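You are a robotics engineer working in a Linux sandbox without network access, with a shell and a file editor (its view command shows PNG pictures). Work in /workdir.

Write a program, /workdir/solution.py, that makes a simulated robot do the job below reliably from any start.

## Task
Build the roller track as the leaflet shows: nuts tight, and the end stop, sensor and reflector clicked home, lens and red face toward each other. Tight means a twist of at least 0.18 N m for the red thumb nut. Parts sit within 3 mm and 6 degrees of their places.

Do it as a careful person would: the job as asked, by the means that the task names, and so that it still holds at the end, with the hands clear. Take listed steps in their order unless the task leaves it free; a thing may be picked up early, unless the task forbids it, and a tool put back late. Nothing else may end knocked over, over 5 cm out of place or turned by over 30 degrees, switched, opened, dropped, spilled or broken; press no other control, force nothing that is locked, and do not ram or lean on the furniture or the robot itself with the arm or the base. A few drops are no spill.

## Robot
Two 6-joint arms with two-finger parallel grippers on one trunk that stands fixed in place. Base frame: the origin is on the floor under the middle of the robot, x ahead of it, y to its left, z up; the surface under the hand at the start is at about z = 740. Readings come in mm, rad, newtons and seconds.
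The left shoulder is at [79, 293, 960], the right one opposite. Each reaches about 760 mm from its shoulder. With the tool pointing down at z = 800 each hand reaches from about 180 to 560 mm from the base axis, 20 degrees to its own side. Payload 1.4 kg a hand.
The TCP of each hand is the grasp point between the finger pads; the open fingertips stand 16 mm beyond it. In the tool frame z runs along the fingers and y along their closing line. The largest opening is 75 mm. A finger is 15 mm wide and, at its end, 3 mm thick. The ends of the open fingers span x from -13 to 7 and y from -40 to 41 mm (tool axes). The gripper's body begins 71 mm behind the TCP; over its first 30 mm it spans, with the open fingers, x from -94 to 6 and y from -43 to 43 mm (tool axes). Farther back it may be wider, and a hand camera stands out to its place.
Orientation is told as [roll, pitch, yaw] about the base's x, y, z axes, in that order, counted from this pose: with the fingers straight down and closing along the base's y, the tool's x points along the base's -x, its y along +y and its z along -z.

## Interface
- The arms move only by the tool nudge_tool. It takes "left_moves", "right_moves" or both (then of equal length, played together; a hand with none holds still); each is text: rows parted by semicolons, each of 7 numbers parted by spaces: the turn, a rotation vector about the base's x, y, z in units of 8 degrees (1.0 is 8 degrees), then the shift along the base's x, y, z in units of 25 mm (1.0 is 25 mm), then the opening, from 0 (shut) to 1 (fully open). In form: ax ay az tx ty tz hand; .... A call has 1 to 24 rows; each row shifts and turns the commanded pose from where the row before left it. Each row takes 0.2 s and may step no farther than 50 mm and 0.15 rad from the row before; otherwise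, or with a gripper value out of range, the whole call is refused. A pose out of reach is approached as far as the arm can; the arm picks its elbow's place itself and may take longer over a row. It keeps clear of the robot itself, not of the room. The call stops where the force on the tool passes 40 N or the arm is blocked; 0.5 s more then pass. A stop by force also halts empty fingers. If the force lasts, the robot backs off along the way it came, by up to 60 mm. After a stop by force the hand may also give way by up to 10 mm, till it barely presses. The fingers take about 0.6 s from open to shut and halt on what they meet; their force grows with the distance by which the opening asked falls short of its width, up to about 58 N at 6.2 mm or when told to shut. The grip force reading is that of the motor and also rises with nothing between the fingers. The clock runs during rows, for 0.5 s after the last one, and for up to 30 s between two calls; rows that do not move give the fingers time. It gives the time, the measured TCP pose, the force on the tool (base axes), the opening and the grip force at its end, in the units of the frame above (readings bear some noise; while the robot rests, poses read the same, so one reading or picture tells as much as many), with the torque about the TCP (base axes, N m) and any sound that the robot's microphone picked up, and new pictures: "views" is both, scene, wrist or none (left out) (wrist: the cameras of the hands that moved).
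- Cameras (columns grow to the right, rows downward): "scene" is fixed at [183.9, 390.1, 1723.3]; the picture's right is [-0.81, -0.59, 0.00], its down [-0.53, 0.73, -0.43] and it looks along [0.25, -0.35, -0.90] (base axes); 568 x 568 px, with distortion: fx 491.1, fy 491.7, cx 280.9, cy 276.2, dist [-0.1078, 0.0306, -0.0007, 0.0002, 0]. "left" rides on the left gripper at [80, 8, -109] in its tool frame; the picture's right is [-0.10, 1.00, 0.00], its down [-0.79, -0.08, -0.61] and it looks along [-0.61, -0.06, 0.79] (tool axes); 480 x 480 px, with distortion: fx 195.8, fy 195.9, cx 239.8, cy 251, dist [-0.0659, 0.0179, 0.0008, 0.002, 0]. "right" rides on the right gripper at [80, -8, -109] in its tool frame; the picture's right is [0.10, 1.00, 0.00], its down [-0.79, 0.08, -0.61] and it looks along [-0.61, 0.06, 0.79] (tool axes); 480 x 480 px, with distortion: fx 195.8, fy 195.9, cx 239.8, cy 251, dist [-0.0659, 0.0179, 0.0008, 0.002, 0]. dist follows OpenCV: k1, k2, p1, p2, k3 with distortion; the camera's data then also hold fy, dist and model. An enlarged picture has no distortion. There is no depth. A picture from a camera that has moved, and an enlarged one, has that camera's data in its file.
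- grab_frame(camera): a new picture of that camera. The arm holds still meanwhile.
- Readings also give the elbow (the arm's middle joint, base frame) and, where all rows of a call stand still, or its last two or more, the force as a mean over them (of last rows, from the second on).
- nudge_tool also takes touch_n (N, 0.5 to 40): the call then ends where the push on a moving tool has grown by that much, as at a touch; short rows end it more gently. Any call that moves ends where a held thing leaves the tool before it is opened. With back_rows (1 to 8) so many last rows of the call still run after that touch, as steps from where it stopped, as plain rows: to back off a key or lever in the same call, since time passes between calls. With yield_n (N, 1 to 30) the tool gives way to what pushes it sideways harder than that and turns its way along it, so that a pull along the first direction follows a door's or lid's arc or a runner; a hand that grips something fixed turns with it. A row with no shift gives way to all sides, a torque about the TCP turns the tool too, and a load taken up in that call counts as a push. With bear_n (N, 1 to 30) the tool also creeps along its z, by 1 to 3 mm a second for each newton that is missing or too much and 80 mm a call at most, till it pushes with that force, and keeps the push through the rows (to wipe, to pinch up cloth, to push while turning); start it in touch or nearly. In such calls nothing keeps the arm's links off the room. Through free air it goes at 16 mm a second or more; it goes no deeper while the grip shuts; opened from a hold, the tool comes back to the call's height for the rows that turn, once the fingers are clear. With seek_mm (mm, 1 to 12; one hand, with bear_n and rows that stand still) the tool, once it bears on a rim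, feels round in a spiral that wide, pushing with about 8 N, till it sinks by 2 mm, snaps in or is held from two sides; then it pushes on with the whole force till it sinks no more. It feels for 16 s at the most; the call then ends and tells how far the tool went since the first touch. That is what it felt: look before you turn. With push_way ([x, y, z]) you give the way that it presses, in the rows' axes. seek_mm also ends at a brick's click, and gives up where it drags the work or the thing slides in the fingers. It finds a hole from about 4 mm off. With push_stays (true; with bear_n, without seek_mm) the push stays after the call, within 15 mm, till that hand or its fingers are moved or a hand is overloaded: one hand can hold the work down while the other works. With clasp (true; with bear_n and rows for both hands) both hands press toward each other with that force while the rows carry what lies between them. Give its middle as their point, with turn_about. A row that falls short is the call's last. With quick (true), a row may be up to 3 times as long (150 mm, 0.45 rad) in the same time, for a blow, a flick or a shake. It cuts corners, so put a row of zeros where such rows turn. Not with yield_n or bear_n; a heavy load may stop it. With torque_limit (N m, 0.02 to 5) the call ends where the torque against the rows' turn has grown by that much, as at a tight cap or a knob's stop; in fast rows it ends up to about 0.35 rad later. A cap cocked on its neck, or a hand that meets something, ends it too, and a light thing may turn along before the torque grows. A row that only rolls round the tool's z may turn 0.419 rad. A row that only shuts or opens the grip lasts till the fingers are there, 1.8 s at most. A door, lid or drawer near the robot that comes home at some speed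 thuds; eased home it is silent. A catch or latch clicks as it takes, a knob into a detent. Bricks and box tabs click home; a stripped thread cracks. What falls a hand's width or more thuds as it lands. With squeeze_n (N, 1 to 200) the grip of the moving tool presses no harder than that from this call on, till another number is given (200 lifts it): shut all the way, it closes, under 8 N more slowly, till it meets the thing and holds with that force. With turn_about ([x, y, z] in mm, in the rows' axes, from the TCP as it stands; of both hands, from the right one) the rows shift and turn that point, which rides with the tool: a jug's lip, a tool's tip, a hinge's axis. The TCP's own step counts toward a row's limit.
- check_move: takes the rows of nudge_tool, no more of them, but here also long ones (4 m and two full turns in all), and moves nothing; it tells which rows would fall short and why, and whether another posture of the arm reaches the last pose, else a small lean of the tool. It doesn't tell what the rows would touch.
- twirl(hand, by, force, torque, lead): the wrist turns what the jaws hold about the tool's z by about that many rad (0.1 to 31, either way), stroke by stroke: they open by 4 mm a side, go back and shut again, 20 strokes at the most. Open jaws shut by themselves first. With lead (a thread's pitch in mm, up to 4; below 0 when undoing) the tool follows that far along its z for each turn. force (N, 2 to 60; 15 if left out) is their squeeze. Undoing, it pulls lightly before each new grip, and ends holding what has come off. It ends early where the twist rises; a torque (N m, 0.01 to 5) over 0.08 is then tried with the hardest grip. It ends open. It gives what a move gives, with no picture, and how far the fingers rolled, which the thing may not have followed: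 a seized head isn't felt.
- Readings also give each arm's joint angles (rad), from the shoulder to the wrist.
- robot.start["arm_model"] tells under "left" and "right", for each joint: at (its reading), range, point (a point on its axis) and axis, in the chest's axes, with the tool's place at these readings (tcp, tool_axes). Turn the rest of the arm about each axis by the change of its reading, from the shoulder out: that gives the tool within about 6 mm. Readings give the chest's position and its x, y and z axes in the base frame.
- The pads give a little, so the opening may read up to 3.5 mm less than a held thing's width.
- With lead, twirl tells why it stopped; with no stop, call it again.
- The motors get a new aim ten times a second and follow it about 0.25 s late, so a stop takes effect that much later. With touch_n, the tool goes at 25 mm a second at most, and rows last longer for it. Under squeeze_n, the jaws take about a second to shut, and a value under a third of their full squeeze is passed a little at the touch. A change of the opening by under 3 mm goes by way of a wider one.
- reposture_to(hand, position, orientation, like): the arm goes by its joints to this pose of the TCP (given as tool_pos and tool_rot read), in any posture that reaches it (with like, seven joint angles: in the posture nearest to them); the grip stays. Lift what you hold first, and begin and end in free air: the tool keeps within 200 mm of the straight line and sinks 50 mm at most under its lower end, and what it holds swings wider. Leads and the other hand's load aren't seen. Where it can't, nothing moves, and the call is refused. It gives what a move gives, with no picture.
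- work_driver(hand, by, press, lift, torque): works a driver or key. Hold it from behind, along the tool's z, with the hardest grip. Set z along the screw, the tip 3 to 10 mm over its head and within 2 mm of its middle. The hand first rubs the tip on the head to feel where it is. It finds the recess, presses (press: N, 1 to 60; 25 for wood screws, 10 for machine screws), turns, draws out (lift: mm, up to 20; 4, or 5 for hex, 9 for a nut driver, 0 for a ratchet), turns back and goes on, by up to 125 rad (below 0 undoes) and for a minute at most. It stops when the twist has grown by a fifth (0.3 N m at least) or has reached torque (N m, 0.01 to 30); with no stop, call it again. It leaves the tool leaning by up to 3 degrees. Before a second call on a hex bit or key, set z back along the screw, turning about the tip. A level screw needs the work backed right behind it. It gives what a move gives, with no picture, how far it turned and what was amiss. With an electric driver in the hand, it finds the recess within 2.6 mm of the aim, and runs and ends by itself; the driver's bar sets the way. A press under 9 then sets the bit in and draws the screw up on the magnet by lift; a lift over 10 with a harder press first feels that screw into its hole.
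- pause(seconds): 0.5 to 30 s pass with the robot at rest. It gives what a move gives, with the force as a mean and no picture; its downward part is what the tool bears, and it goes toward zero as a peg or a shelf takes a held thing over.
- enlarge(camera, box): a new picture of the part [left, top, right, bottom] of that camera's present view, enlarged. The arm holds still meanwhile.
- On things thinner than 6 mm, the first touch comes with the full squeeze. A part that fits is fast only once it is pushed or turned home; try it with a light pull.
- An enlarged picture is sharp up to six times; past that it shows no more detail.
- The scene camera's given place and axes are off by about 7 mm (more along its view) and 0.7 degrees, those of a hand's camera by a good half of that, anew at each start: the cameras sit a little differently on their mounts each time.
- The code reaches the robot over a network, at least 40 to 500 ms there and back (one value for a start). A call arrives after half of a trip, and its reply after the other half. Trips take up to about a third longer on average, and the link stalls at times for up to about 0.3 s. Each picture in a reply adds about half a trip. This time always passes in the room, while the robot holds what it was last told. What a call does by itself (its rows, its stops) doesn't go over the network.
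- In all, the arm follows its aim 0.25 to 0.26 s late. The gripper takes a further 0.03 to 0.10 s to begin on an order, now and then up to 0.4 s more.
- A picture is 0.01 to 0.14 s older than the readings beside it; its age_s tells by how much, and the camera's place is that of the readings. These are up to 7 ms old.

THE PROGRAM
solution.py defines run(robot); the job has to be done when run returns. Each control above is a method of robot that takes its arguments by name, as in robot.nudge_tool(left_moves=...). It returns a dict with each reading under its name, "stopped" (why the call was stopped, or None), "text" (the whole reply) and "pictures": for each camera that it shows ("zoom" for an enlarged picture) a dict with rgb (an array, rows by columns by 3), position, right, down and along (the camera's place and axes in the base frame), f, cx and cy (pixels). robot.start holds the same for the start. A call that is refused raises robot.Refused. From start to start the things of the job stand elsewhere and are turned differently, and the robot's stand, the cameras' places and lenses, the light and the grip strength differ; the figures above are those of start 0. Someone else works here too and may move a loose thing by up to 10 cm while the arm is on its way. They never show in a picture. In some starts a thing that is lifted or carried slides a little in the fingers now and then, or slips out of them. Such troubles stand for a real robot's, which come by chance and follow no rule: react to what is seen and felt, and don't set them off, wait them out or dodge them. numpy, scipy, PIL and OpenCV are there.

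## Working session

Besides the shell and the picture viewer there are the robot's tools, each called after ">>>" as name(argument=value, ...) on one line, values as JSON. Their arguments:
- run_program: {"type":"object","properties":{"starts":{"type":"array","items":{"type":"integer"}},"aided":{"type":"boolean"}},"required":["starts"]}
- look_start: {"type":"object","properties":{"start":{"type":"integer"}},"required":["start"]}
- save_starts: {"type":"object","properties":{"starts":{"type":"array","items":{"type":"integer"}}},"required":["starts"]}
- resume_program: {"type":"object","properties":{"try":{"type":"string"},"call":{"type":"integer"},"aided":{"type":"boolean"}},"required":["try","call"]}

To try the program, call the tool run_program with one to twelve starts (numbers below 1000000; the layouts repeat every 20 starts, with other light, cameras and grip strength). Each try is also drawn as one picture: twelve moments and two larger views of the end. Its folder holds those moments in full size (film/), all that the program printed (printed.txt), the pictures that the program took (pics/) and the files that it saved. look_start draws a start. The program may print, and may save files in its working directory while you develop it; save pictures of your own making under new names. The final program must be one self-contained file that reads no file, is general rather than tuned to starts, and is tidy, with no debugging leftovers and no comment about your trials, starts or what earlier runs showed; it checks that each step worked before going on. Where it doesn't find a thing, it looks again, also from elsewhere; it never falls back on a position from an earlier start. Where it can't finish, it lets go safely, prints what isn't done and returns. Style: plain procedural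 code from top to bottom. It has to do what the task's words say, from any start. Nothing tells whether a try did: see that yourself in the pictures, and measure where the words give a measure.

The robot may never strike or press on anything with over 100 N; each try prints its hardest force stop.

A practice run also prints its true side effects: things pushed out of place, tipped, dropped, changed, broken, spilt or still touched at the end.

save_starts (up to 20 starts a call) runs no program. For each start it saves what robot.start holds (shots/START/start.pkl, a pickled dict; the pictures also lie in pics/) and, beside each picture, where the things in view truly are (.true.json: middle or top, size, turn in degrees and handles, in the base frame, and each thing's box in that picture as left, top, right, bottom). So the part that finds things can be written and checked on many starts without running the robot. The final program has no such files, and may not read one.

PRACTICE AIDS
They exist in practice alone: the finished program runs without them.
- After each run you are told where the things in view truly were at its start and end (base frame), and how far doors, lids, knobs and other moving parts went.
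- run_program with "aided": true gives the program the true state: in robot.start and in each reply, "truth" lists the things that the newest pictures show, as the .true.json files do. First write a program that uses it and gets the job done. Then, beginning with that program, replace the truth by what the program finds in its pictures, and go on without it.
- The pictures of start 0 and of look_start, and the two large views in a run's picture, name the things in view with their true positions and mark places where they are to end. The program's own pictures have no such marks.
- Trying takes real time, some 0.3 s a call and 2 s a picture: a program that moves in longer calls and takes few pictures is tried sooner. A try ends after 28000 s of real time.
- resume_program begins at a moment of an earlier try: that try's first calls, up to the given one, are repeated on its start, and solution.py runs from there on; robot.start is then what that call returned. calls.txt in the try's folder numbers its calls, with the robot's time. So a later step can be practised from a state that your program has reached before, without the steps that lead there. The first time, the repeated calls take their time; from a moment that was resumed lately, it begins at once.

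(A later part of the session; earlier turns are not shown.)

```bash
cd /workdir; cat src/g_survey.py
```

```text
# ---------------------------------------------------------------- finding things

MAP_X, MAP_Y, MAP_CELL = np.arange(240, 1000, 2.5), np.arange(-760, 760, 2.5), 2.5
SURVEY = ((372, 270, 1075, 0, 20, 0), (400, 190, 980, -40, 5, -25), (450, 170, 920, -5, 30, -50), (350, 180, 930, -25, 30, 25),
          (480, 290, 960, -25, 0, -70), (460, 380, 980, -10, 25, 30), (380, 440, 990, 5, 15, -15))


# For each kind: the colours and the height of its top, that top's size, and the turns to try.
KINDS = {'plate': ((GREY,), 12, (339, 215), (0, 180)),
         'holder': ((WOOD,), 6, (190, 70), (0, 180)),
         'cradle': ((WOOD, ORANGE, GREY), 20, (256, 124), (0, 180)),
         'rail': ((BLUE,), 22, (280, 18), (0,)),
         'strip': ((YELLOW,), 8, (280, 17), (0,)),
         'nut': ((RED,), 10, (24, 24), (0,)),
         'steel': ((GREY,), 9, (104, 16), (0,)),
         'orange': ((ORANGE,), 9, (104, 18), (0,)),
         'stop': ((BLACK,), 50, (50, 10), (0,)),
         'reflector': ((BLACK, RED), 66, (23, 12), (0, 180)),
         'sensor': ((YELLOW,), 66, (22, 22), (0, 30, 60))}
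ROLLERS = ('steel', 'orange')
MODELS = {'plate': plate_model(), 'holder': holder_model(), 'cradle': cradle_model(), 'rail': rail_model(),
          'strip': strip_model(), 'nut': nut_model(), 'sensor': sensor_model(), 'stop': stop_model(),
          'reflector': reflector_model(), 'steel': roller_model(GREY), 'orange': roller_model(ORANGE)}
STANDS = ('plate', 'holder', 'cradle')
LOOSE = ('rail 1', 'rail 2', 'strip 1', 'strip 2', 'sensor', 'nut 1', 'nut 2', 'nut 3', 'nut 4')


def kind_of(name):
    return name.split()[0]


def riders(name):
    return [thing for thing in things() if frames[thing]['parent'] == name]


def hit_mask(view, bodies):
    """A coarse mask of the pixels that show these bodies."""
    grid = np.stack(np.meshgrid(*(np.arange(2, size, 5) for size in view['size'])), -1)
    hits = cast_rays(rays(view, grid).reshape(-1, 3), bodies)[3].reshape(grid.shape[:2]) >= 0
    return cv2.resize(hits.astype(np.uint8), tuple(view['size'].tolist()))


def unhidden(view):
    """A mask of the pixels that no arm hides."""
    if 'unhidden' not in view:
        view['unhidden'] = 1 - cv2.dilate(hit_mask(view, view['bodies']), np.ones((11, 11)))
    return view['unhidden']


def covered(view, pieces):
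    """A mask of the pixels within the outlines of pieces, each of which is a frame and points of it."""
    mask = np.zeros(view['light'].shape, np.uint8)
    for name, points in pieces:
        pixels = pixels_of(view, name, points)
        if len(pixels):
            outline = cv2.convexHull(np.round(pixels).astype(np.int32))
            cv2.fillConvexPoly(mask, outline, 1)
            cv2.polylines(mask, [outline], True, 1, 5)
    return mask


def evidence(view, colours):
    """A map of how much a view shows these colours, and a mask of where no arm or known thing accounts for them."""
    maps, pieces = {colour: view['maps'][colour] for colour in colours}, []
    for thing in things():
        model, stand = frames[thing]['model'], frames[thing]['parent']
        if thing == 'plate':
            pieces += [(thing, solid['corners']) for solid in model['solids'][1:]]
        elif model['colours'] & set(colours) and (stand not in ('cradle', 'holder') or frames[stand]['model']):
            pieces.append((thing, model['points'][::3]))
    if GREY in colours and 'plate' in things():    # on the plate, steel shows by its shading alone
        points = MODELS['plate']['points']
        plate = covered(view, [('plate', points[points[:, 2] == PLATE_TOP])])
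        shading = ramp(cv2.morphologyEx(view['light'], cv2.MORPH_GRADIENT, np.ones((5, 5))), 0.06, 0.15)
        table = hit_mask(view, [(frames['table']['model'], relative('table', view['frame']))])
        bars = covered(view, [(bar, frames[bar]['model']['points'][::3]) for bar in things('rail') + things('strip')])
        maps[GREY] = maps[GREY] * (cv2.erode(table & 1 - plate, np.ones((7, 7))) + shading * cv2.erode(plate & 1 - bars, np.ones((15, 15))))
    return np.max(list(maps.values()), axis=0).astype(np.float32), (unhidden(view) * (1 - covered(view, pieces))).astype(np.float32)


def top_view(views, colours, height):
    """A map of how much the views agree to see these colours at a height above the table."""
    cells = np.stack([*np.meshgrid(MAP_X[::4], MAP_Y[::4], indexing='ij'), np.zeros((len(MAP_X) // 4, len(MAP_Y) // 4))], -1)
    cells += (1.5 * MAP_CELL, 1.5 * MAP_CELL, where('table')[2, 3] + height)
    total, weights = 0, 0
    for view in views:
        camera = where(view['frame'])
        seen = apply(inverse(camera), cells)
        pixels = project(view, seen)
        usable = inside(view, pixels, 2) & (seen[..., 2] > 0.4 * np.linalg.norm(seen, axis=2))
        sharpness = ((camera[2, 3] - cells[..., 2]) / (seen ** 2).sum(2) * 300) ** 2
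        weight = cv2.erode(usable.astype(np.uint8), np.ones((3, 3))) * np.minimum(sharpness, 0.6)
        weight, pixels = (cv2.resize(a.astype(np.float32), None, fx=4, fy=4) for a in (weight, pixels))
        shown, open_to_view = evidence(view, colours)
        weight = weight * lookup(open_to_view, pixels)
        total = total + weight * lookup(shown, pixels)
        weights = weights + weight
    return total / (weights + 0.02)


def map_cells(T, length, width):
    """The cells of the map within a rectangle round the pose T."""
    x, y = MAP_X[:, None] - T[0, 3], MAP_Y[None] - T[1, 3]
    return (np.abs(x * T[0, 0] + y * T[1, 0]) < length / 2) & (np.abs(x * T[0, 1] + y * T[1, 1]) < width / 2)


def best_rectangle(image, length, width, rim):
    """The score and pose of the rectangle that is fullest inside and emptiest round its rim."""
    best = 0.0, np.eye(4)
    half = int(np.hypot(length / 2 + rim, width / 2 + rim) / MAP_CELL) + 1
    x, y = MAP_CELL * np.mgrid[-half:half + 1, -half:half + 1]
    for yaw in np.arange(0, 180, 3 if length > 5 * width else 6 if length > width else 180):
        c, s = rot_z(yaw)[:2, 0]
        outside = np.maximum(np.abs(x * c + y * s) - length / 2, np.abs(y * c - x * s) - width / 2)
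        core, ring = ramp(outside, 1.5, -1.5), (outside > 2) & (outside < rim)
        score = cv2.filter2D(image, -1, (core / core.sum() - ring / ring.sum()).astype(np.float32), borderType=cv2.BORDER_CONSTANT)
        i, j = np.unravel_index(score.argmax(), score.shape)
        if score[i, j] > best[0]:
            best = score[i, j], shift(MAP_X[i], MAP_Y[j]) @ rot_z(yaw)
    return best


def best_views(views, name, count, points=None):
    """Those views that show a thing, or these points of a frame, largest."""
    points, sizes = (frames[name]['model']['points'] if points is None else points)[::5], []
    for view in views:
        pixels = pixels_of(view, name, points)
        pixels = pixels[inside(view, pixels)]
        shown = lookup(unhidden(view), pixels[None]).sum() / len(points) if len(pixels) else 0
        eye = where(view['frame'])[:3, 3] - apply(where(name), points).mean(0)
        sizes.append(shown * eye[2] / (eye @ eye))
    return [views[k] for k in np.argsort(sizes)[::-1][:count] if sizes[k] > max(sizes) / count]


def agreement(views, names, marks=0.0):
    """How much of the things' outlines their best views confirm; holes and marks count by the weight marks."""
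    fits = [try_fit(view, name) for name in names for view in best_views(views, name, 3)]
    found = np.array([mark for fit in fits for mark in fit['marks']])
    share = sum(fit['share'] * fit['count'] for fit in fits) / (5 + sum(fit['count'] for fit in fits))
    return share + marks * (found - 0.5).sum() / (len(found) + 5)


def lay(name, pose):
    """Enters a thing as lying on the table, roughly at this pose."""
    put(name, 'table', pose, LYING, MODELS[kind_of(name)])
    if name == 'plate':
        doubt(name, (15, 15, 0, 0, 0, 0.06))
    if name == 'sensor':
        doubt(name, (0, 0, 3, 0, 0, 0.2))
    if name == 'holder' and 'stop' not in frames:
        put('stop', name, shift(65, 0, 6) @ rot_z(90), (0.5, 0.5, 0.3, 0.02, 0.02, 0.02), MODELS['stop'])
        put('reflector', name, shift(-70, 0, 6) @ rot_z(-90), (0.5, 0.5, 0.3, 0.02, 0.02, 0.04), MODELS['reflector'])


def find(name, views, near=None):
    """Looks for a thing on the table, anywhere or near a place, and measures it in the views."""
    colours, height, (length, width), turns = KINDS[kind_of(name)]
    if name in frames:
        frames[name]['model'] = None
    image = top_view(views, colours, height)
    if near is not None:
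        image *= map_cells(near, length + 260, length + 260)
    note('map', name, image)
    for _ in range(3):
        score, pose = best_rectangle(image, length, width, 8 + width / 6)
        if score < 0.15:
            break
        pose, scores = shift(0, 0, height * (kind_of(name) in ROLLERS)) @ pose, []
        for turn in turns:
            lay(name, pose @ rot_z(turn))
            scores.append(agreement(views, [name] + riders(name)))
        note('candidate', name, score, pose, scores)
        if max(scores) > 0.5:
            lay(name, pose @ rot_z(turns[np.argmax(scores)]))
            for thing in [name] + riders(name):
                for view in best_views(views, thing, 14 if thing == 'plate' else 6):
                    measure(view, thing, view['frame'])
            return True
        frames[name]['model'] = None
        image *= ~map_cells(pose, length, width + 10)
    return False


def on_the_table(points, margin):
    """Which of these points are over the table, and so far from its edges."""
    planes = frames['table']['model']['solids'][0]['planes']
    sides = planes[np.abs(planes[:, 2]) < 0.5]
    return (apply(inverse(where('table')), points) @ sides[:, :3].T + sides[:, 3]).max(-1) < -margin


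def float_of(points):
    """How high the lowest of these points (or of each set of them) in the table's frame is above table or plate."""
    on_plate = np.all(np.abs(apply(relative('table', 'plate'), points)[..., :2]) < (165, 103), axis=-1)
    return (points[..., 2] - PLATE_TOP * on_plate).min(-1)


def poses_within(views, name, seed):
    """Poses of a thing round a seed, lying any way, that keep it within its colours in all these views; the best first."""
    model, (_, height, (length, _), _) = MODELS[kind_of(name)], KINDS[kind_of(name)]
    middle = height * UP * (kind_of(name) not in ROLLERS)
    points = model['points'][::len(model['points']) // 40] - middle
    points = np.vstack([points, points[::2] / 2])
    radii = np.sqrt(np.mean(points ** 2, axis=0) @ (1 - np.eye(3)))
    cameras, outsides = [relative('table', view['frame']) for view in views], []
    for view in views:
        shown, open_to_view = evidence(view, model['colours'] - {MARK})
        mask = (shown * open_to_view > 0.5).astype(np.uint8)
        outside = cv2.distanceTransform(1 - mask, cv2.DIST_L2, 3) - cv2.distanceTransform(mask, cv2.DIST_L2, 3)
        outsides.append(np.sqrt(np.maximum(np.where(open_to_view, outside, np.minimum(outside, 2)), -2) + 4))

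    def misfit(turns, places):
        placed = np.einsum('nij,pj->npi', turns, points) + places[:, None]
        outside = [lookup(image, project(view, apply(T, placed))).mean(1) for view, image, T in zip(views, outsides, cameras)]
        lowest = float_of(placed)
        return np.mean(outside, axis=0) + 0.05 * np.maximum(-lowest, 0) + 0.003 * lowest - 0.6 * np.abs(turns[:, 2]).max(1) ** 2

    random, count = np.random.default_rng(0), 80 if length > 100 else 200
    rolled = [(seed @ rot_x(roll))[:3, :3] for roll in np.linspace(0, 360, count)]
    turns = np.array(rolled) if length > 100 else Rotation.from_quat(random.normal(size=(count, 4))).as_matrix()
    places, misfits = np.tile(seed[:3, 3], (count, 1)), np.full(count, np.inf)
    for step in np.geomspace(6, 0.4, 400):
        twists = random.normal(0, np.minimum(step / radii, 0.15), (count, 3))
        tried = turns @ Rotation.from_rotvec(twists).as_matrix(), random.normal(places, step)
        scores = misfit(*tried)
        better = scores < misfits
        turns[better], places[better], misfits[better] = tried[0][better], tried[1][better], scores[better]
    poses = np.tile(np.eye(4), (count, 1, 1))
    poses[:, :3, :3], poses[:, :3, 3] = turns, places - turns @ middle
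    return [most_upright(name, pose) for pose in poses[np.argsort(misfits)]]


def most_upright(name, pose):
    """Of the poses in which a thing looks the same, the one that is nearest to upright."""
    if kind_of(name) in ROLLERS:
        return pose @ spin(0, np.arctan2(-pose[2, 1], pose[2, 2]))
    if kind_of(name) == 'nut':
        return pose @ spin(2, np.arctan2(pose[2, 1], pose[2, 0]) - np.pi / 2)
    if kind_of(name) in ('strip', 'stop') and pose[2, 2] < 0:
        return pose @ shift(0, 0, MODELS[kind_of(name)]['solids'][0]['corners'][:, 2].max()) @ rot_x(180)
    return pose


def supposing(name, pose, views):
    """How likely a thing lies near this pose, and the pose that the views give it then; the belief stays as it was."""
    model = MODELS[kind_of(name)]
    for _ in range(2):
        kept = [(entry, dict(entry)) for entry in (*frames.values(), *arms.values(), session)]
        session['cov'] = session['cov'].copy()
        put(name, 'table', pose, TUMBLED, model)
        for view in views:
            fit = try_fit(view, name)
            absorb(relative_slopes(name, view['frame']), fit['information'], fit['pull'])
        score, pose = agreement(views, [name], 0.25), frames[name]['pose']
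        for entry, before in kept:
            entry.update(before)
    lowest = float_of(apply(pose, model['points']))
    return score - 0.2 * ramp(lowest, -1.5, -6) - 0.08 * ramp(lowest, 1.5, 5) + 0.06 * ramp(pose[2, 2], 0.9, 1), pose


def place_found(name, pose):
    """Enters a part as lying flat on the table, or else as resting on whatever is nearest of table, plate and stands."""
    pose, model = most_upright(name, pose), MODELS[kind_of(name)]
    level = 9 * (kind_of(name) in ROLLERS)
    if pose[2, 2] > 0.98 and abs(pose[2, 3] - level) < 3 and apply(pose, model['points'])[:, 2].max() < model['points'][:, 2].max() + level + 4:
        lay(name, shift(*pose[:2, 3], level) @ rot_z(yaw_of(pose)))
        return
    put(name, 'table', pose, TUMBLED, model)
    for stand in ('plate', 'cradle') if kind_of(name) == 'steel' else ():
        if np.all(np.abs(relative(name, stand)[:2, 3]) < np.array(KINDS[stand][2]) / 2):
            tie(name, stand)


def find_tumbled(name, views, near=None):
    """Looks for a part that may lie any way up and on top of other things, and measures it in the views."""
    colours, _, (length, width), _ = KINDS[kind_of(name)]
    frames[name]['model'], guesses = None, [(0.5, None, None)]
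    cells = np.stack(np.meshgrid(MAP_X, MAP_Y, [TABLE], indexing='ij'), -1)[:, :, 0]
    area = on_the_table(cells, 0) * (1.0 if near is None else ramp(np.linalg.norm(cells - near[:3, 3], axis=2), length + 300, length / 2 + 60))
    images = {height: top_view(views, colours, height) for height in (8, 20, 32, 46, 62, 80)}
    for _ in range(3):
        seeds = [(*best_rectangle(image * area, length, width, 8 + width / 6), height) for height, image in images.items()]
        fullness, seed, height = max(seeds, key=lambda seed: seed[0])
        if fullness < 0.15 or max(guess[0] for guess in guesses) > 0.8:
            break
        area = area * ~map_cells(seed, length + 20, width + 20)
        best, tried = best_views(views, 'table', 4, apply(seed, MODELS[kind_of(name)]['points'])), []
        for pose in poses_within(best, name, shift(0, 0, height) @ seed) if len(best) > 1 else ():
            if len(tried) < 7 and all(pose[2, :3] @ T[2, :3] < 0.9 for T in tried):
                tried.append(pose)
                guesses.append((*supposing(name, pose, best), best))
                note('guess', name, fullness, height, pose[:3, 3], pose[2, :3], guesses[-1][0], guesses[-1][1][:3, 3], guesses[-1][1][2, :3])
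        if tried and kind_of(name) == 'steel' and tried[0][2, 2] > 0.85:    # among grey things its edges tell little
            guesses.append((0.35 + 0.35 * fullness, tried[0], best))
    _, pose, best = max(guesses, key=lambda guess: guess[0])
    if pose is not None:
        place_found(name, pose)
        for view in best:
            measure(view, name, view['frame'], ())
    return pose is not None


def find_rollers(views):
    """Tells the rollers in the cradle by their colour."""
    orange = top_view(views, (ORANGE,), 22)
    poses = [shift(x, 0, 20.3) @ rot_z(90) for x in CRADLE_NOTCHES]
    order = np.argsort([-orange[map_cells(where('cradle') @ pose, 80, 10)].mean() for pose in poses])
    names = ['orange 1', 'orange 2'] + [f'steel {k}' for k in range(1, 6)]
    for name, notch in zip(names, order):
        put(name, 'cradle', poses[notch], (0.6, 2, 0.2, 0.003, 0.001, 0.01), MODELS[kind_of(name)])
    for name in names:
        for view in best_views(views, name, 2):
            measure(view, name, view['frame'])


def find_table(views):
    green = cv2.morphologyEx((top_view(views, (GREEN,), 0) > 0.6).astype(np.uint8), cv2.MORPH_OPEN, np.ones((7, 7)))
    outline = max(cv2.findContours(green, cv2.RETR_EXTERNAL, cv2.CHAIN_APPROX_SIMPLE)[0], key=cv2.contourArea)
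    frames['table']['model'] = table_model(cv2.boxPoints(cv2.minAreaRect(outline))[:, ::-1] * MAP_CELL + (MAP_X[0], MAP_Y[0]))


def survey(hands=HANDS, aside=0):
    """Views of the whole table."""
    views = []
    for x, y, z, heading, pitch, roll in SURVEY:
        follow({hand: route(hand, tool_pose((x - aside, (y + aside) * SIDE[hand], z), heading * SIDE[hand], pitch + aside / 3,
                                            roll * SIDE[hand])) for hand in hands})
        views += [snap(hand) for hand in hands]
    return views


def overview(target):
    """Views of a place from several sides."""
    hand, poses = viewpoints(target, 3)
    views = []
    for pose in poses:
        travel(hand, pose)
        views.append(snap(hand))
        for stand in [stand for stand in STANDS if stand in things()]:
            measure(views[-1], stand)
    return views


def find_again(name):
    """Looks for a thing at its last place, round there or where it fell, and over the whole table.  Tells whether it has moved."""
    near, seek = session['lost'].setdefault(name, where(name)), find if name in STANDS else find_tumbled
    views = overview(np.r_[near[:2, 3], TABLE + 15])
    moved = name not in things() or sum(bool(measure(view, name, view['frame'], ())) for view in views) < 2
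    if moved:
        session['faced'].discard(name)
        if not (seek(name, views, near) or seek(name, survey()) and seek(name, overview(where(name)[:3, 3]), where(name))):
            raise Trouble(f'the {name} is lost')
    del session['lost'][name]
    note('FOUND', name, moved, where(name)[:3, 3], where(name)[2, :3])
    return moved


def find_everything():
    for aside in (0, 30):
        views = survey(HANDS, aside)
        for view in views[:4]:
            measure_fingers(view)
        if 'plate' in things() or find('plate', views):
            find_table(views)
            for name in ('holder', 'cradle') + LOOSE:
                if name not in things() and find(name, views) and name == 'cradle':
                    find_rollers(views)
        missing = [name for name in STANDS + LOOSE if name not in things()]
        if not missing:
            return
    raise Trouble('not found: ' + ', '.join(missing))
```

```bash
cd /workdir; cat src/h_plan.py
```

```text
# ---------------------------------------------------------------- planning grips and places

def clearance(model, points):
    """About the least distance from the points to a model; below zero inside it."""
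    least = 1e3
    for solid in model['solids']:
        near = points[((points - solid['centre']) ** 2).sum(1) < (solid['reach'] + 45) ** 2]
        if len(near) and 'planes' in solid:
            least = min(least, (near @ solid['planes'][:, :3].T + solid['planes'][:, 3]).max(1).min())
        elif len(near):
            along = (near - solid['centre']) @ solid['axis']
            out = np.linalg.norm(near - solid['centre'] - along[:, None] * solid['axis'], axis=1)
            least = min(least, np.maximum(np.abs(along) - solid['half'], out - solid['radius']).min())
    return least


def room(model, T, but=()):
    """How near a model at the pose T comes to each thing round it."""
    points, gaps = apply(T, model['points'][::4]), {}
    for name in things():
        if name not in but:
            pose, shape = where(name), frames[name]['model']
            theirs = apply(pose, shape['points'][::4])
            if np.all(theirs.min(0) < points.max(0) + 45) and np.all(theirs.max(0) > points.min(0) - 45):
                gaps[name] = min(clearance(shape, apply(inverse(pose), points)), clearance(model, apply(inverse(T), theirs)))
    return gaps


def hand_room(T, opening, but, lift=90):
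    """How near the hand comes to each thing on its way down to the tool pose T."""
    model = gripper_model(opening)
    gaps = {'table': apply(T, model['points'])[:, 2].min() - where('table')[2, 3]}
    for height in np.arange(0, lift + 1, 30):
        for name, distance in room(model, out_of(T, height), but).items():
            gaps[name] = min(distance, gaps.get(name, 1e3))
    return gaps


def make_grip(point, turn, pitch, back, width, final=False, cost=0.0, spare=6):
    """A way to hold a thing at a point of it, which lies by back beyond the TCP."""
    pose = shift(*point) @ rot_z(turn) @ rot_y(-pitch) @ TOOL_DOWN @ shift(0, 0, -back)
    return {'taken': pose, 'held': pose, 'pitch': pitch, 'width': width, 'opening': width + 2 * spare,
            'loose': width + 2 * spare, 'final': final, 'cost': cost + (pitch / 50) ** 2}


def bar_grips(height, back, offset):
    """Across a rail or strip; the final ones leave a hole in sight of the hand's camera."""
    grips = [make_grip((-offset * way, 0, height), 90 - 90 * way, pitch, back, 16, True) for way in (1, -1) for pitch in range(0, 41, 10)]
    return grips + [make_grip((x, 0, height), turn, pitch, back, 16, cost=0.5 + abs(x) / 40)
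                    for x in (0, 30, -30, 60, -60) for turn in (0, 180) for pitch in (0, 15, 30, 40, 50)]


def tooth_grips(teeth, pitches, back=13, cost=1.0):
    """With the fingers in the notches on both sides of a rail's tooth."""
    return [make_grip((x, 0, 32), turn, pitch, back, 25.8, cost=cost + abs(x) / 40, spare=1.3)
            for x in teeth for turn in both(90) for pitch in pitches]


def rail_grips():
    """Rails that are too far to take across are fetched by a tooth, the farthest by its near half."""
    teeth = NOTCHES[1:] - 16
    return bar_grips(22, 6, 30) + tooth_grips(teeth, (*range(0, 61, 5), 63, 66)) + tooth_grips(teeth, (64, 67, 70), 18, 3)


def strip_grips():
    """A strip that is just too far is taken with the hand leaning a little; it turns flat to the pads."""
    grips = bar_grips(8, 12, 48)
    bases = [grip for grip in grips if grip['final'] and grip['pitch'] <= 20]
    bases += [make_grip((x, 0, 8), turn, pitch, 12, 16, cost=2) for x in (0, 90, -90) for turn in (0, 180) for pitch in (0, 15)]
    for grip, lean in product(bases, (-13, -7, 7, 13)):
        held = shift(0, 0, abs(lean) / 9) @ grip['held']
        grips.append({**grip, 'held': held, 'taken': shift(0, 0, 8) @ rot_x(lean) @ shift(0, 0, -8) @ held, 'opening': 25,
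                      'cost': grip['cost'] + abs(lean) / 4})
    return grips


def nut_grips():
    return [make_grip((0, 0, 9.5), turn, pitch, 11, 25.4, pitch <= 30) for turn in range(0, 360, 15) for pitch in (0, 15, 30, 40, 47, 52)]


def roller_grips():
    """A roller is round, so the hand may lean aside by more when it sets it down than when it takes it."""
    grips = [make_grip((0, 0, 0), turn, pitch, back, 18, True, (back - 7) / 3, 3.5)
             for turn in (0, 180) for pitch in (0, 10, 20, 30) for back in (7, 11)]
    return [{**grip, 'taken': rot_x(before) @ grip['held'], 'held': rot_x(after) @ grip['held'], 'loose': 22.5,
             'cost': grip['cost'] + (before / 25) ** 2 + (after / 30) ** 2}
            for grip in grips for before in (0, 15, -15) for after in range(-30, 31, 10)]


def post_grips(point, widths, skews=(0,)):
    """Round the head of a standing thing, whose widths across the ways of closing are given; it turns flat to the pads."""
    grips = [make_grip(point, turn, pitch, 6, width, pitch <= 30, spare=7) for turn, width in widths.items()
             for pitch in (0, 10, 20, 30, 45, 55, 65, 72)]
    return [{**grip, 'taken': rot_z(skew) @ grip['held'], 'opening': grip['opening'] + abs(skew) / 4, 'cost': grip['cost'] + abs(skew) / 10}
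            for grip in grips for skew in skews]


GRIPS = {'rail': rail_grips(), 'strip': strip_grips(), 'nut': nut_grips(), 'steel': roller_grips(), 'orange': roller_grips(),
         'sensor': post_grips((0, 0, 66), {0: 20, 180: 20, 90: 22.8, -90: 22.8}, (0, 15, -15, 30, -30)),
         'reflector': post_grips((0.5, 0, 68), {0: 22.8, 180: 22.8, 90: 10.7, -90: 10.7}),
         'stop': post_grips((0, 0, 48), {0: 8, 180: 8})}


def side_grips(middle, back, width, spare):
    """Across a rail or strip that lies on its side; middle is the height of its middle when upright."""
    grips = [make_grip((x, 0, 1), turn, pitch, back, width, cost=abs(x) / 40, spare=spare)
             for x in (16, -16, 48, -48) for turn in (0, 180) for pitch in (0, 15, 30, 40)]
    return [{**grip, 'taken': T @ grip['taken'], 'held': T @ grip['held']}
            for grip in grips for T in (shift(0, 0, middle) @ rot_x(roll) for roll in both(90))]


def slant_grips(point, widths, pitches, backs):
    """From the side or from below, and only as deep as the table allows."""
    return [{**make_grip(point, turn, pitch, back, width), 'cost': back / 4 - 2}
            for turn, width in widths.items() for pitch in pitches for back in backs]


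# For things that have fallen over: further grips, tilts from which they drop upright, and tilts halfway to upright.
SLANTS = [sign * pitch for sign in (1, -1) for pitch in (42, 50, 58, 66, 78, 90, 105)]
ODD_GRIPS = {'rail': tooth_grips((-48, -16, 16, 48), (-55, -50, -45, -40, -30, -15, 55, 60, 66), 14) + side_grips(17, 11, 34, 6),
             'strip': side_grips(6, 13, 12, 3), 'steel': [], 'orange': [],
             'nut': slant_grips((0, 0, 9), {90: 25.4, -90: 25.4}, range(-180, 180, 6), (11, 14.5)),
             'sensor': slant_grips((0, 0, 66), {0: 20, 180: 20, 90: 22.8, -90: 22.8}, SLANTS, (11,)),
             'reflector': slant_grips((0.5, 0, 68), {0: 22.8, 180: 22.8, 90: 10.7, -90: 10.7}, SLANTS, (11, 15.5)),
             'stop': slant_grips((0, 0, 46), {90: 50, -90: 50}, SLANTS, (11, 16.5)) + slant_grips((0, 0, 46), {0: 8, 180: 8}, SLANTS, (8,))}
ODD_GRIPS['rail'] += [{**grip, 'taken': T @ grip['taken'], 'held': T @ grip['held']}
                      for grip in bar_grips(22, 6, 30) for T in [shift(0, 0, RAIL_HEIGHT) @ rot_x(180)] if not grip['final']]
ODD_GRIPS['nut'] += [{**grip, 'taken': rot_z(turn) @ grip['held']}
                     for grip in ODD_GRIPS['nut'] if 130 < abs(grip['pitch']) < 145 for turn in range(20, 180, 20)]
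LEANING = {'rail': 12, 'strip': 38, 'nut': 20}
HALFWAY = {'rail': (90, 125), 'strip': (90,), 'nut': (98,), 'stop': (90,), 'sensor': (90,), 'reflector': (90,)}
RAKE_GRIPS = [make_grip((-100 * way, 0, 8), 90 - 90 * way, pitch, 12, 16) for way in (1, -1) for pitch in range(10, 51, 5)]


def hand_height(tools, opening):
    """How high the hand's lowest corner is over the table, at a tool pose or each of a stack."""
    corners = np.vstack([solid['corners'] for solid in gripper_model(opening)['solids']])
    return (tools[..., 2, :3] @ corners.T).min(-1) + tools[..., 2, 3] - where('table')[2, 3]


def hold_costs(hand, poses, grips, how, lift=25):
    """For each pose of a thing and each grip, how awkward it is to have the thing 'taken' or 'held' there and above."""
    tools = np.array(poses)[:, None] @ np.array([grip[how] for grip in grips])
    costs = np.maximum(strain(hand, tools), strain(hand, shift(0, 0, lift) @ tools)) + [grip['cost'] / 2 for grip in grips]
    for k, grip in enumerate(grips):
        costs[hand_height(tools[:, k], grip['opening' if how == 'taken' else 'loose']) <= 0.5, k] = np.inf
    return costs


def holdable(name, pose, grip, how):
    return min(hand_room(pose @ grip[how], grip['opening' if how == 'taken' else 'loose'], [name]).values()) > 0.5


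def holds(name, poses, grips, how, lift, most):
    """Ways to hold a thing at any of these poses, as (cost, hand, grip): the best first, and at most so many of a pitch."""
    options = []
    for hand in HANDS:
        costs = hold_costs(hand, poses, grips, how, lift)
        options += [(costs[:, k].min(), hand, grip, poses[costs[:, k].argmin()]) for k, grip in enumerate(grips)]
    found = []
    for cost, hand, grip, pose in sorted(options, key=lambda option: option[0]):
        alike = sum(option[1] == hand and option[2]['pitch'] == grip['pitch'] for option in found)
        if cost < np.inf and alike < most and holdable(name, pose, grip, how):
            found.append((cost, hand, grip))
    return found


def blocking(name, grips):
    """The loose things that are in the way of the best grip on a thing."""
    costs = np.min([hold_costs(hand, [where(name)], grips, 'taken')[0] for hand in HANDS], axis=0)
    for k in np.argsort(costs)[:np.isfinite(costs).sum()]:
        met = [thing for thing, distance in hand_room(where(name) @ grips[k]['taken'], grips[k]['opening'], [name]).items() if distance <= 0.5]
        if met and movable(met):
            return met
    return []


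def has_fallen(name):
    return kind_of(name) not in ROLLERS and bool(where(name)[2, 2] < 0.9)


def final_grips(name):
    return [grip for grip in GRIPS[kind_of(name)] if grip['final']]


def direct_plan(name, endings, pose, limit=np.inf):
    """The hand and grip that take a thing from this pose straight to one of the endings, or None."""
    firsts = np.array([hold_costs(hand, [pose], [grip], 'taken')[0, 0] for _, hand, grip in endings])
    for k in np.argsort(firsts + [2 * ending[0] for ending in endings]):
        if firsts[k] < limit and holdable(name, pose, endings[k][2], 'taken'):
            return endings[k][1:]
    return None


def lowest_of(name, pose):
    return apply(pose, MODELS[kind_of(name)]['points'])[:, 2].min()


def aloft(name, pose):
    """Whether a thing at this pose is up on the plate or on what is built there."""
    return lowest_of(name, pose) > where('table')[2, 3] + 6


def on_plate(name):
    return np.all(np.abs(apply(relative(name, 'plate'), frames[name]['model']['points'])[:, :2]) < (165, 103), axis=1).any()


def resting(name, tilts):
    """A thing's poses on the table with these tilts to either side; upright if there are none."""
    axes = (rot_x, rot_y) if name in ('sensor', 'reflector') else (rot_x,)
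    poses = [axis(sign * tilt) for tilt in tilts for axis in axes for sign in (1, -1)] or [np.eye(4)]
    return [shift(0, 0, where('table')[2, 3] - lowest_of(name, pose) + 2 * (0.1 < abs(pose[2, 2]) < 0.99)) @ pose for pose in poses]


def spots(name, tilts):
    """Poses in which a thing might be set down: upright, or else with one of these tilts."""
    turns, rests = range(0, 360, 15), resting(name, tilts)
    poses = [shift(x, y) @ T for T in [rot_z(turn) @ rest for turn in turns for rest in rests]
             for x in range(310, 680, 20) for y in range(-560, 561, 10 * len(rests) + 10)]
    if kind_of(name) == 'rail':
        poses += [where('plate') @ shift(-5, y, PLATE_TOP - where('table')[2, 3]) @ rot_z(turn) @ rest
                  for y in (0, 15, -15, -30) for turn in (0, 180) for rest in rests]
    strips = [thing for thing in session['fitted'] if kind_of(thing) == 'strip']
    if kind_of(name) == 'nut' and len(strips) == 2 and not has_fallen(name):
        poses += [where(strip) @ shift(x, 0, STRIP_HEIGHT) @ rot_z(turn) for strip in strips for x in range(-80, 81, 20) for turn in turns]
    return np.array(poses)


def free_spot(name, pose, keep_out):
    """Whether a thing can lie at this pose, well clear of others and of the spaces keep_out."""
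    model = frames[name]['model']
    if any(clearance(space, apply(pose, model['points'][::4])) < 30 for space in keep_out):
        return False
    if aloft(name, pose):
        return min(room(model, shift(0, 0, 20) @ pose, [name]).values(), default=1e3) > 12
    return on_the_table(apply(pose, model['points'][::4]), 20).all() and min(room(model, pose, [name]).values(), default=1e3) > 22


def best_spot(name, beginnings, endings, keep_out=(), tilts=()):
    """The hand, grip and spot to set a thing down with one of the beginnings, so that one of the endings, if any, can take it up."""
    poses, tested = spots(name, tilts), {}
    firsts, seconds = (np.array([cost + hold_costs(hand, poses, [grip], how)[:, 0] for cost, hand, grip in options] or [np.zeros(len(poses))])
                       for options, how in ((beginnings, 'held'), (endings, 'taken')))
    totals = firsts.min(0) + seconds.min(0) + np.linalg.norm(poses[:, :3, 3] - where(name)[:3, 3], axis=1) / 400
    for k in np.argsort(totals)[:np.isfinite(totals).sum()]:
        key = (*poses[k, :3, 3], 0 if kind_of(name) == 'nut' else round(yaw_of(poses[k])) % 180, *poses[k, :2, 2].round(1))
        if key not in tested:
            tested[key] = free_spot(name, poses[k], keep_out)
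        _, hand, grip = beginnings[firsts[:, k].argmin()]
        if tested[key] and holdable(name, poses[k], grip, 'held'):
            if not endings or holdable(name, poses[k], endings[seconds[:, k].argmin()][2], 'taken'):
                return hand, grip, poses[k]
    return None


def any_grip(grips):
    return [(0, hand, grip) for hand in HANDS for grip in grips]


def parking(name, beginnings, endings=(), keep_out=()):
    """A hand, grip and spot for a thing: where the endings can take it, or else upright anywhere, or else nearer to upright."""
    kind, anywhere = kind_of(name), any_grip(final_grips(name))
    plan = endings and best_spot(name, beginnings, endings, keep_out) or best_spot(name, beginnings, anywhere, keep_out)
    if plan or not has_fallen(name):
        return plan
    leaning = [LEANING[kind]] if kind in LEANING else []
    righting = [grip for grip in ODD_GRIPS[kind] if np.array_equal(grip['taken'], grip['held'])
                and hand_height(np.array(resting(name, leaning)) @ grip['held'], grip['loose']).max() > 2]
    return (leaning and best_spot(name, beginnings, (), keep_out, leaning)
            or best_spot(name, beginnings, any_grip(righting), keep_out, HALFWAY[kind][:1])
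            or where(name)[2, 2] < -0.5 and best_spot(name, beginnings, (), keep_out, HALFWAY[kind][-1:]))


def lookouts(hand, tool, bodies, targets):
    """Poses of the other hand from which its camera sees the targets across the view of this hand's camera, the best first."""
    eyes, poses = camera_poses(other(hand), targets.mean(0), (22, 28, 34, 42, 50, 62), (280, 330, 380, 440))
    scores = 0
    for target in targets:
        shown = [cast_rays(unit(eyes - point), [(model, shift(*-point) @ T) for model, T in bodies])[3] < 0
                 for point in target + np.array([(0, 0, -8), (0, 0, -4), (15, 0, 0), (-15, 0, 0), (0, 15, 0), (0, -15, 0)])]
        across = np.linalg.norm(np.cross(unit(eyes - target), unit(apply(tool, (80, 0, -109)) - target)), axis=1)
        scores = scores + np.sqrt(np.mean(shown, axis=0) * 300 / np.linalg.norm(eyes - target, axis=1)) * across / len(targets)
    return poses[np.argsort(0.08 * strain(other(hand), poses) - scores)]


def swept(name, goal, margin=0):
    """A model, in the base frame, of the space that a thing passes through as it slides to the pose goal."""
    model, points = new_model(), frames[name]['model']['points']
    model['points'] = np.vstack([apply(T, points) for T in (where(name), goal)])
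    outline = model['points'][ConvexHull(model['points'][:, :2]).vertices, :2]
    outline += margin * unit(outline - outline.mean(0))
    add_hull(model, [(x, y, TABLE + z) for x, y in outline for z in (-20, 100)], GREY)
    return model


def movable(names):
    return all(name in LOOSE and name not in session['fitted'] for name in names)


def hindering(tool, name):
    """What shut fingertips at a thing would meet besides it."""
    return [thing for thing, distance in hand_room(tool, 0, [name], 30).items() if distance < (0.5 if thing == 'table' else 4)]


def drag_plans(name):
    """Ways to draw a far strip or rail nearer with shut fingertips, the best first, as (hand, tool pose, way).

    It is hooked from behind; an upright rail is pressed on its top, and has to go aslant lest it tips."""
    pose, plans = where(name), []
    points = apply(pose, frames[name]['model']['points'])
    middle = (points.min(0) + points.max(0)) / 2
    for hand in HANDS:
        inward, across = toward_shoulder(hand, pose), unit(np.cross(UP, pose[:3, 0]))
        across *= np.sign(across @ inward)
        ways, back, tip = [across], across, middle - (np.ptp(points @ across) / 2 + 5) * across
        if kind_of(name) == 'rail' and not has_fallen(name):
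            ways, back, tip = [unit(across + 1.7 * sign * pose[:3, 0]) for sign in (1, -1)], inward, apply(pose, (12, 0, RAIL_HEIGHT + 2)) - 4 * across
        for roll in both(90):
            tools = [tool_pose(tip, np.degrees(np.arctan2(-back[1], -back[0])), pitch, roll) @ shift(0, 0, -16) for pitch in range(8, 72, 3)]
            costs = strain(hand, np.array(tools)) + (np.arange(8, 72, 3) / 50) ** 2
            usable = [k for k in np.nonzero(costs < np.inf)[0][:7] if movable(hindering(tools[k], name))]
            for k in {*usable[:1], *sorted(usable, key=lambda k: costs[k])[:1]}:
                plans += [(costs[k] - 2 * way @ inward, hand, tools[k], way) for way in ways]
    return [plan[1:] for plan in sorted(plans, key=lambda plan: plan[0])]


def too_far(nut):
    return not has_fallen(nut) and min(hold_costs(hand, [where(nut)], GRIPS['nut'], 'taken').min() for hand in HANDS) > 2.3


def rake_plans(name, stick):
    """Ways to draw a far nut nearer with the end of a strip, the best first.

    Each is a cost, a hand, its grip, the strip's pose, the stroke, and the things that are in the way."""
    plans, found = [], []
    for hand, heading, side, grip, length in product(HANDS, range(0, 360, 6), (1, -1), RAKE_GRIPS, (45, 80)):
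        far_end = -np.sign(grip['held'][0, 3])
        pose = shift(*where(name)[:3, 3]) @ rot_z(heading) @ shift(-108 * far_end, -27 * side, 3)
        stroke = length * side * pose[:3, 1]
        gain = stroke @ toward_shoulder(hand, where(name))
        if gain > 0.45 * length and reach_of(hand, (pose @ grip['held'])[:3, 3]) < 700:
            cost = hold_costs(hand, [pose, shift(*stroke) @ pose], [grip], 'held').max()
            plans += [(cost - gain / 20, hand, grip, pose, stroke)] * bool(cost < np.inf)
    for cost, hand, grip, pose, stroke in sorted(plans, key=lambda plan: plan[0]):
        gaps = [room(MODELS['strip'], shift(*k * stroke) @ pose, [name, stick]) for k in (0, 0.5, 1)]
        gaps += [hand_room(shift(*k * stroke) @ pose @ grip['held'], 16, [stick], 0) for k in (0, 1)]
        gaps += [{thing: distance - 15 for thing, distance in room(MODELS['nut'], shift(*stroke) @ where(name), [name, stick]).items()}]
        met = sorted({thing for near in gaps for thing, distance in near.items() if distance < 5 and thing != 'table'})
        if movable(met) and not any(kind_of(thing) == 'nut' and too_far(thing) for thing in met):
            found.append((cost + 5 * len(met), hand, grip, pose, stroke, met))
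    return sorted(found, key=lambda plan: plan[0])
```

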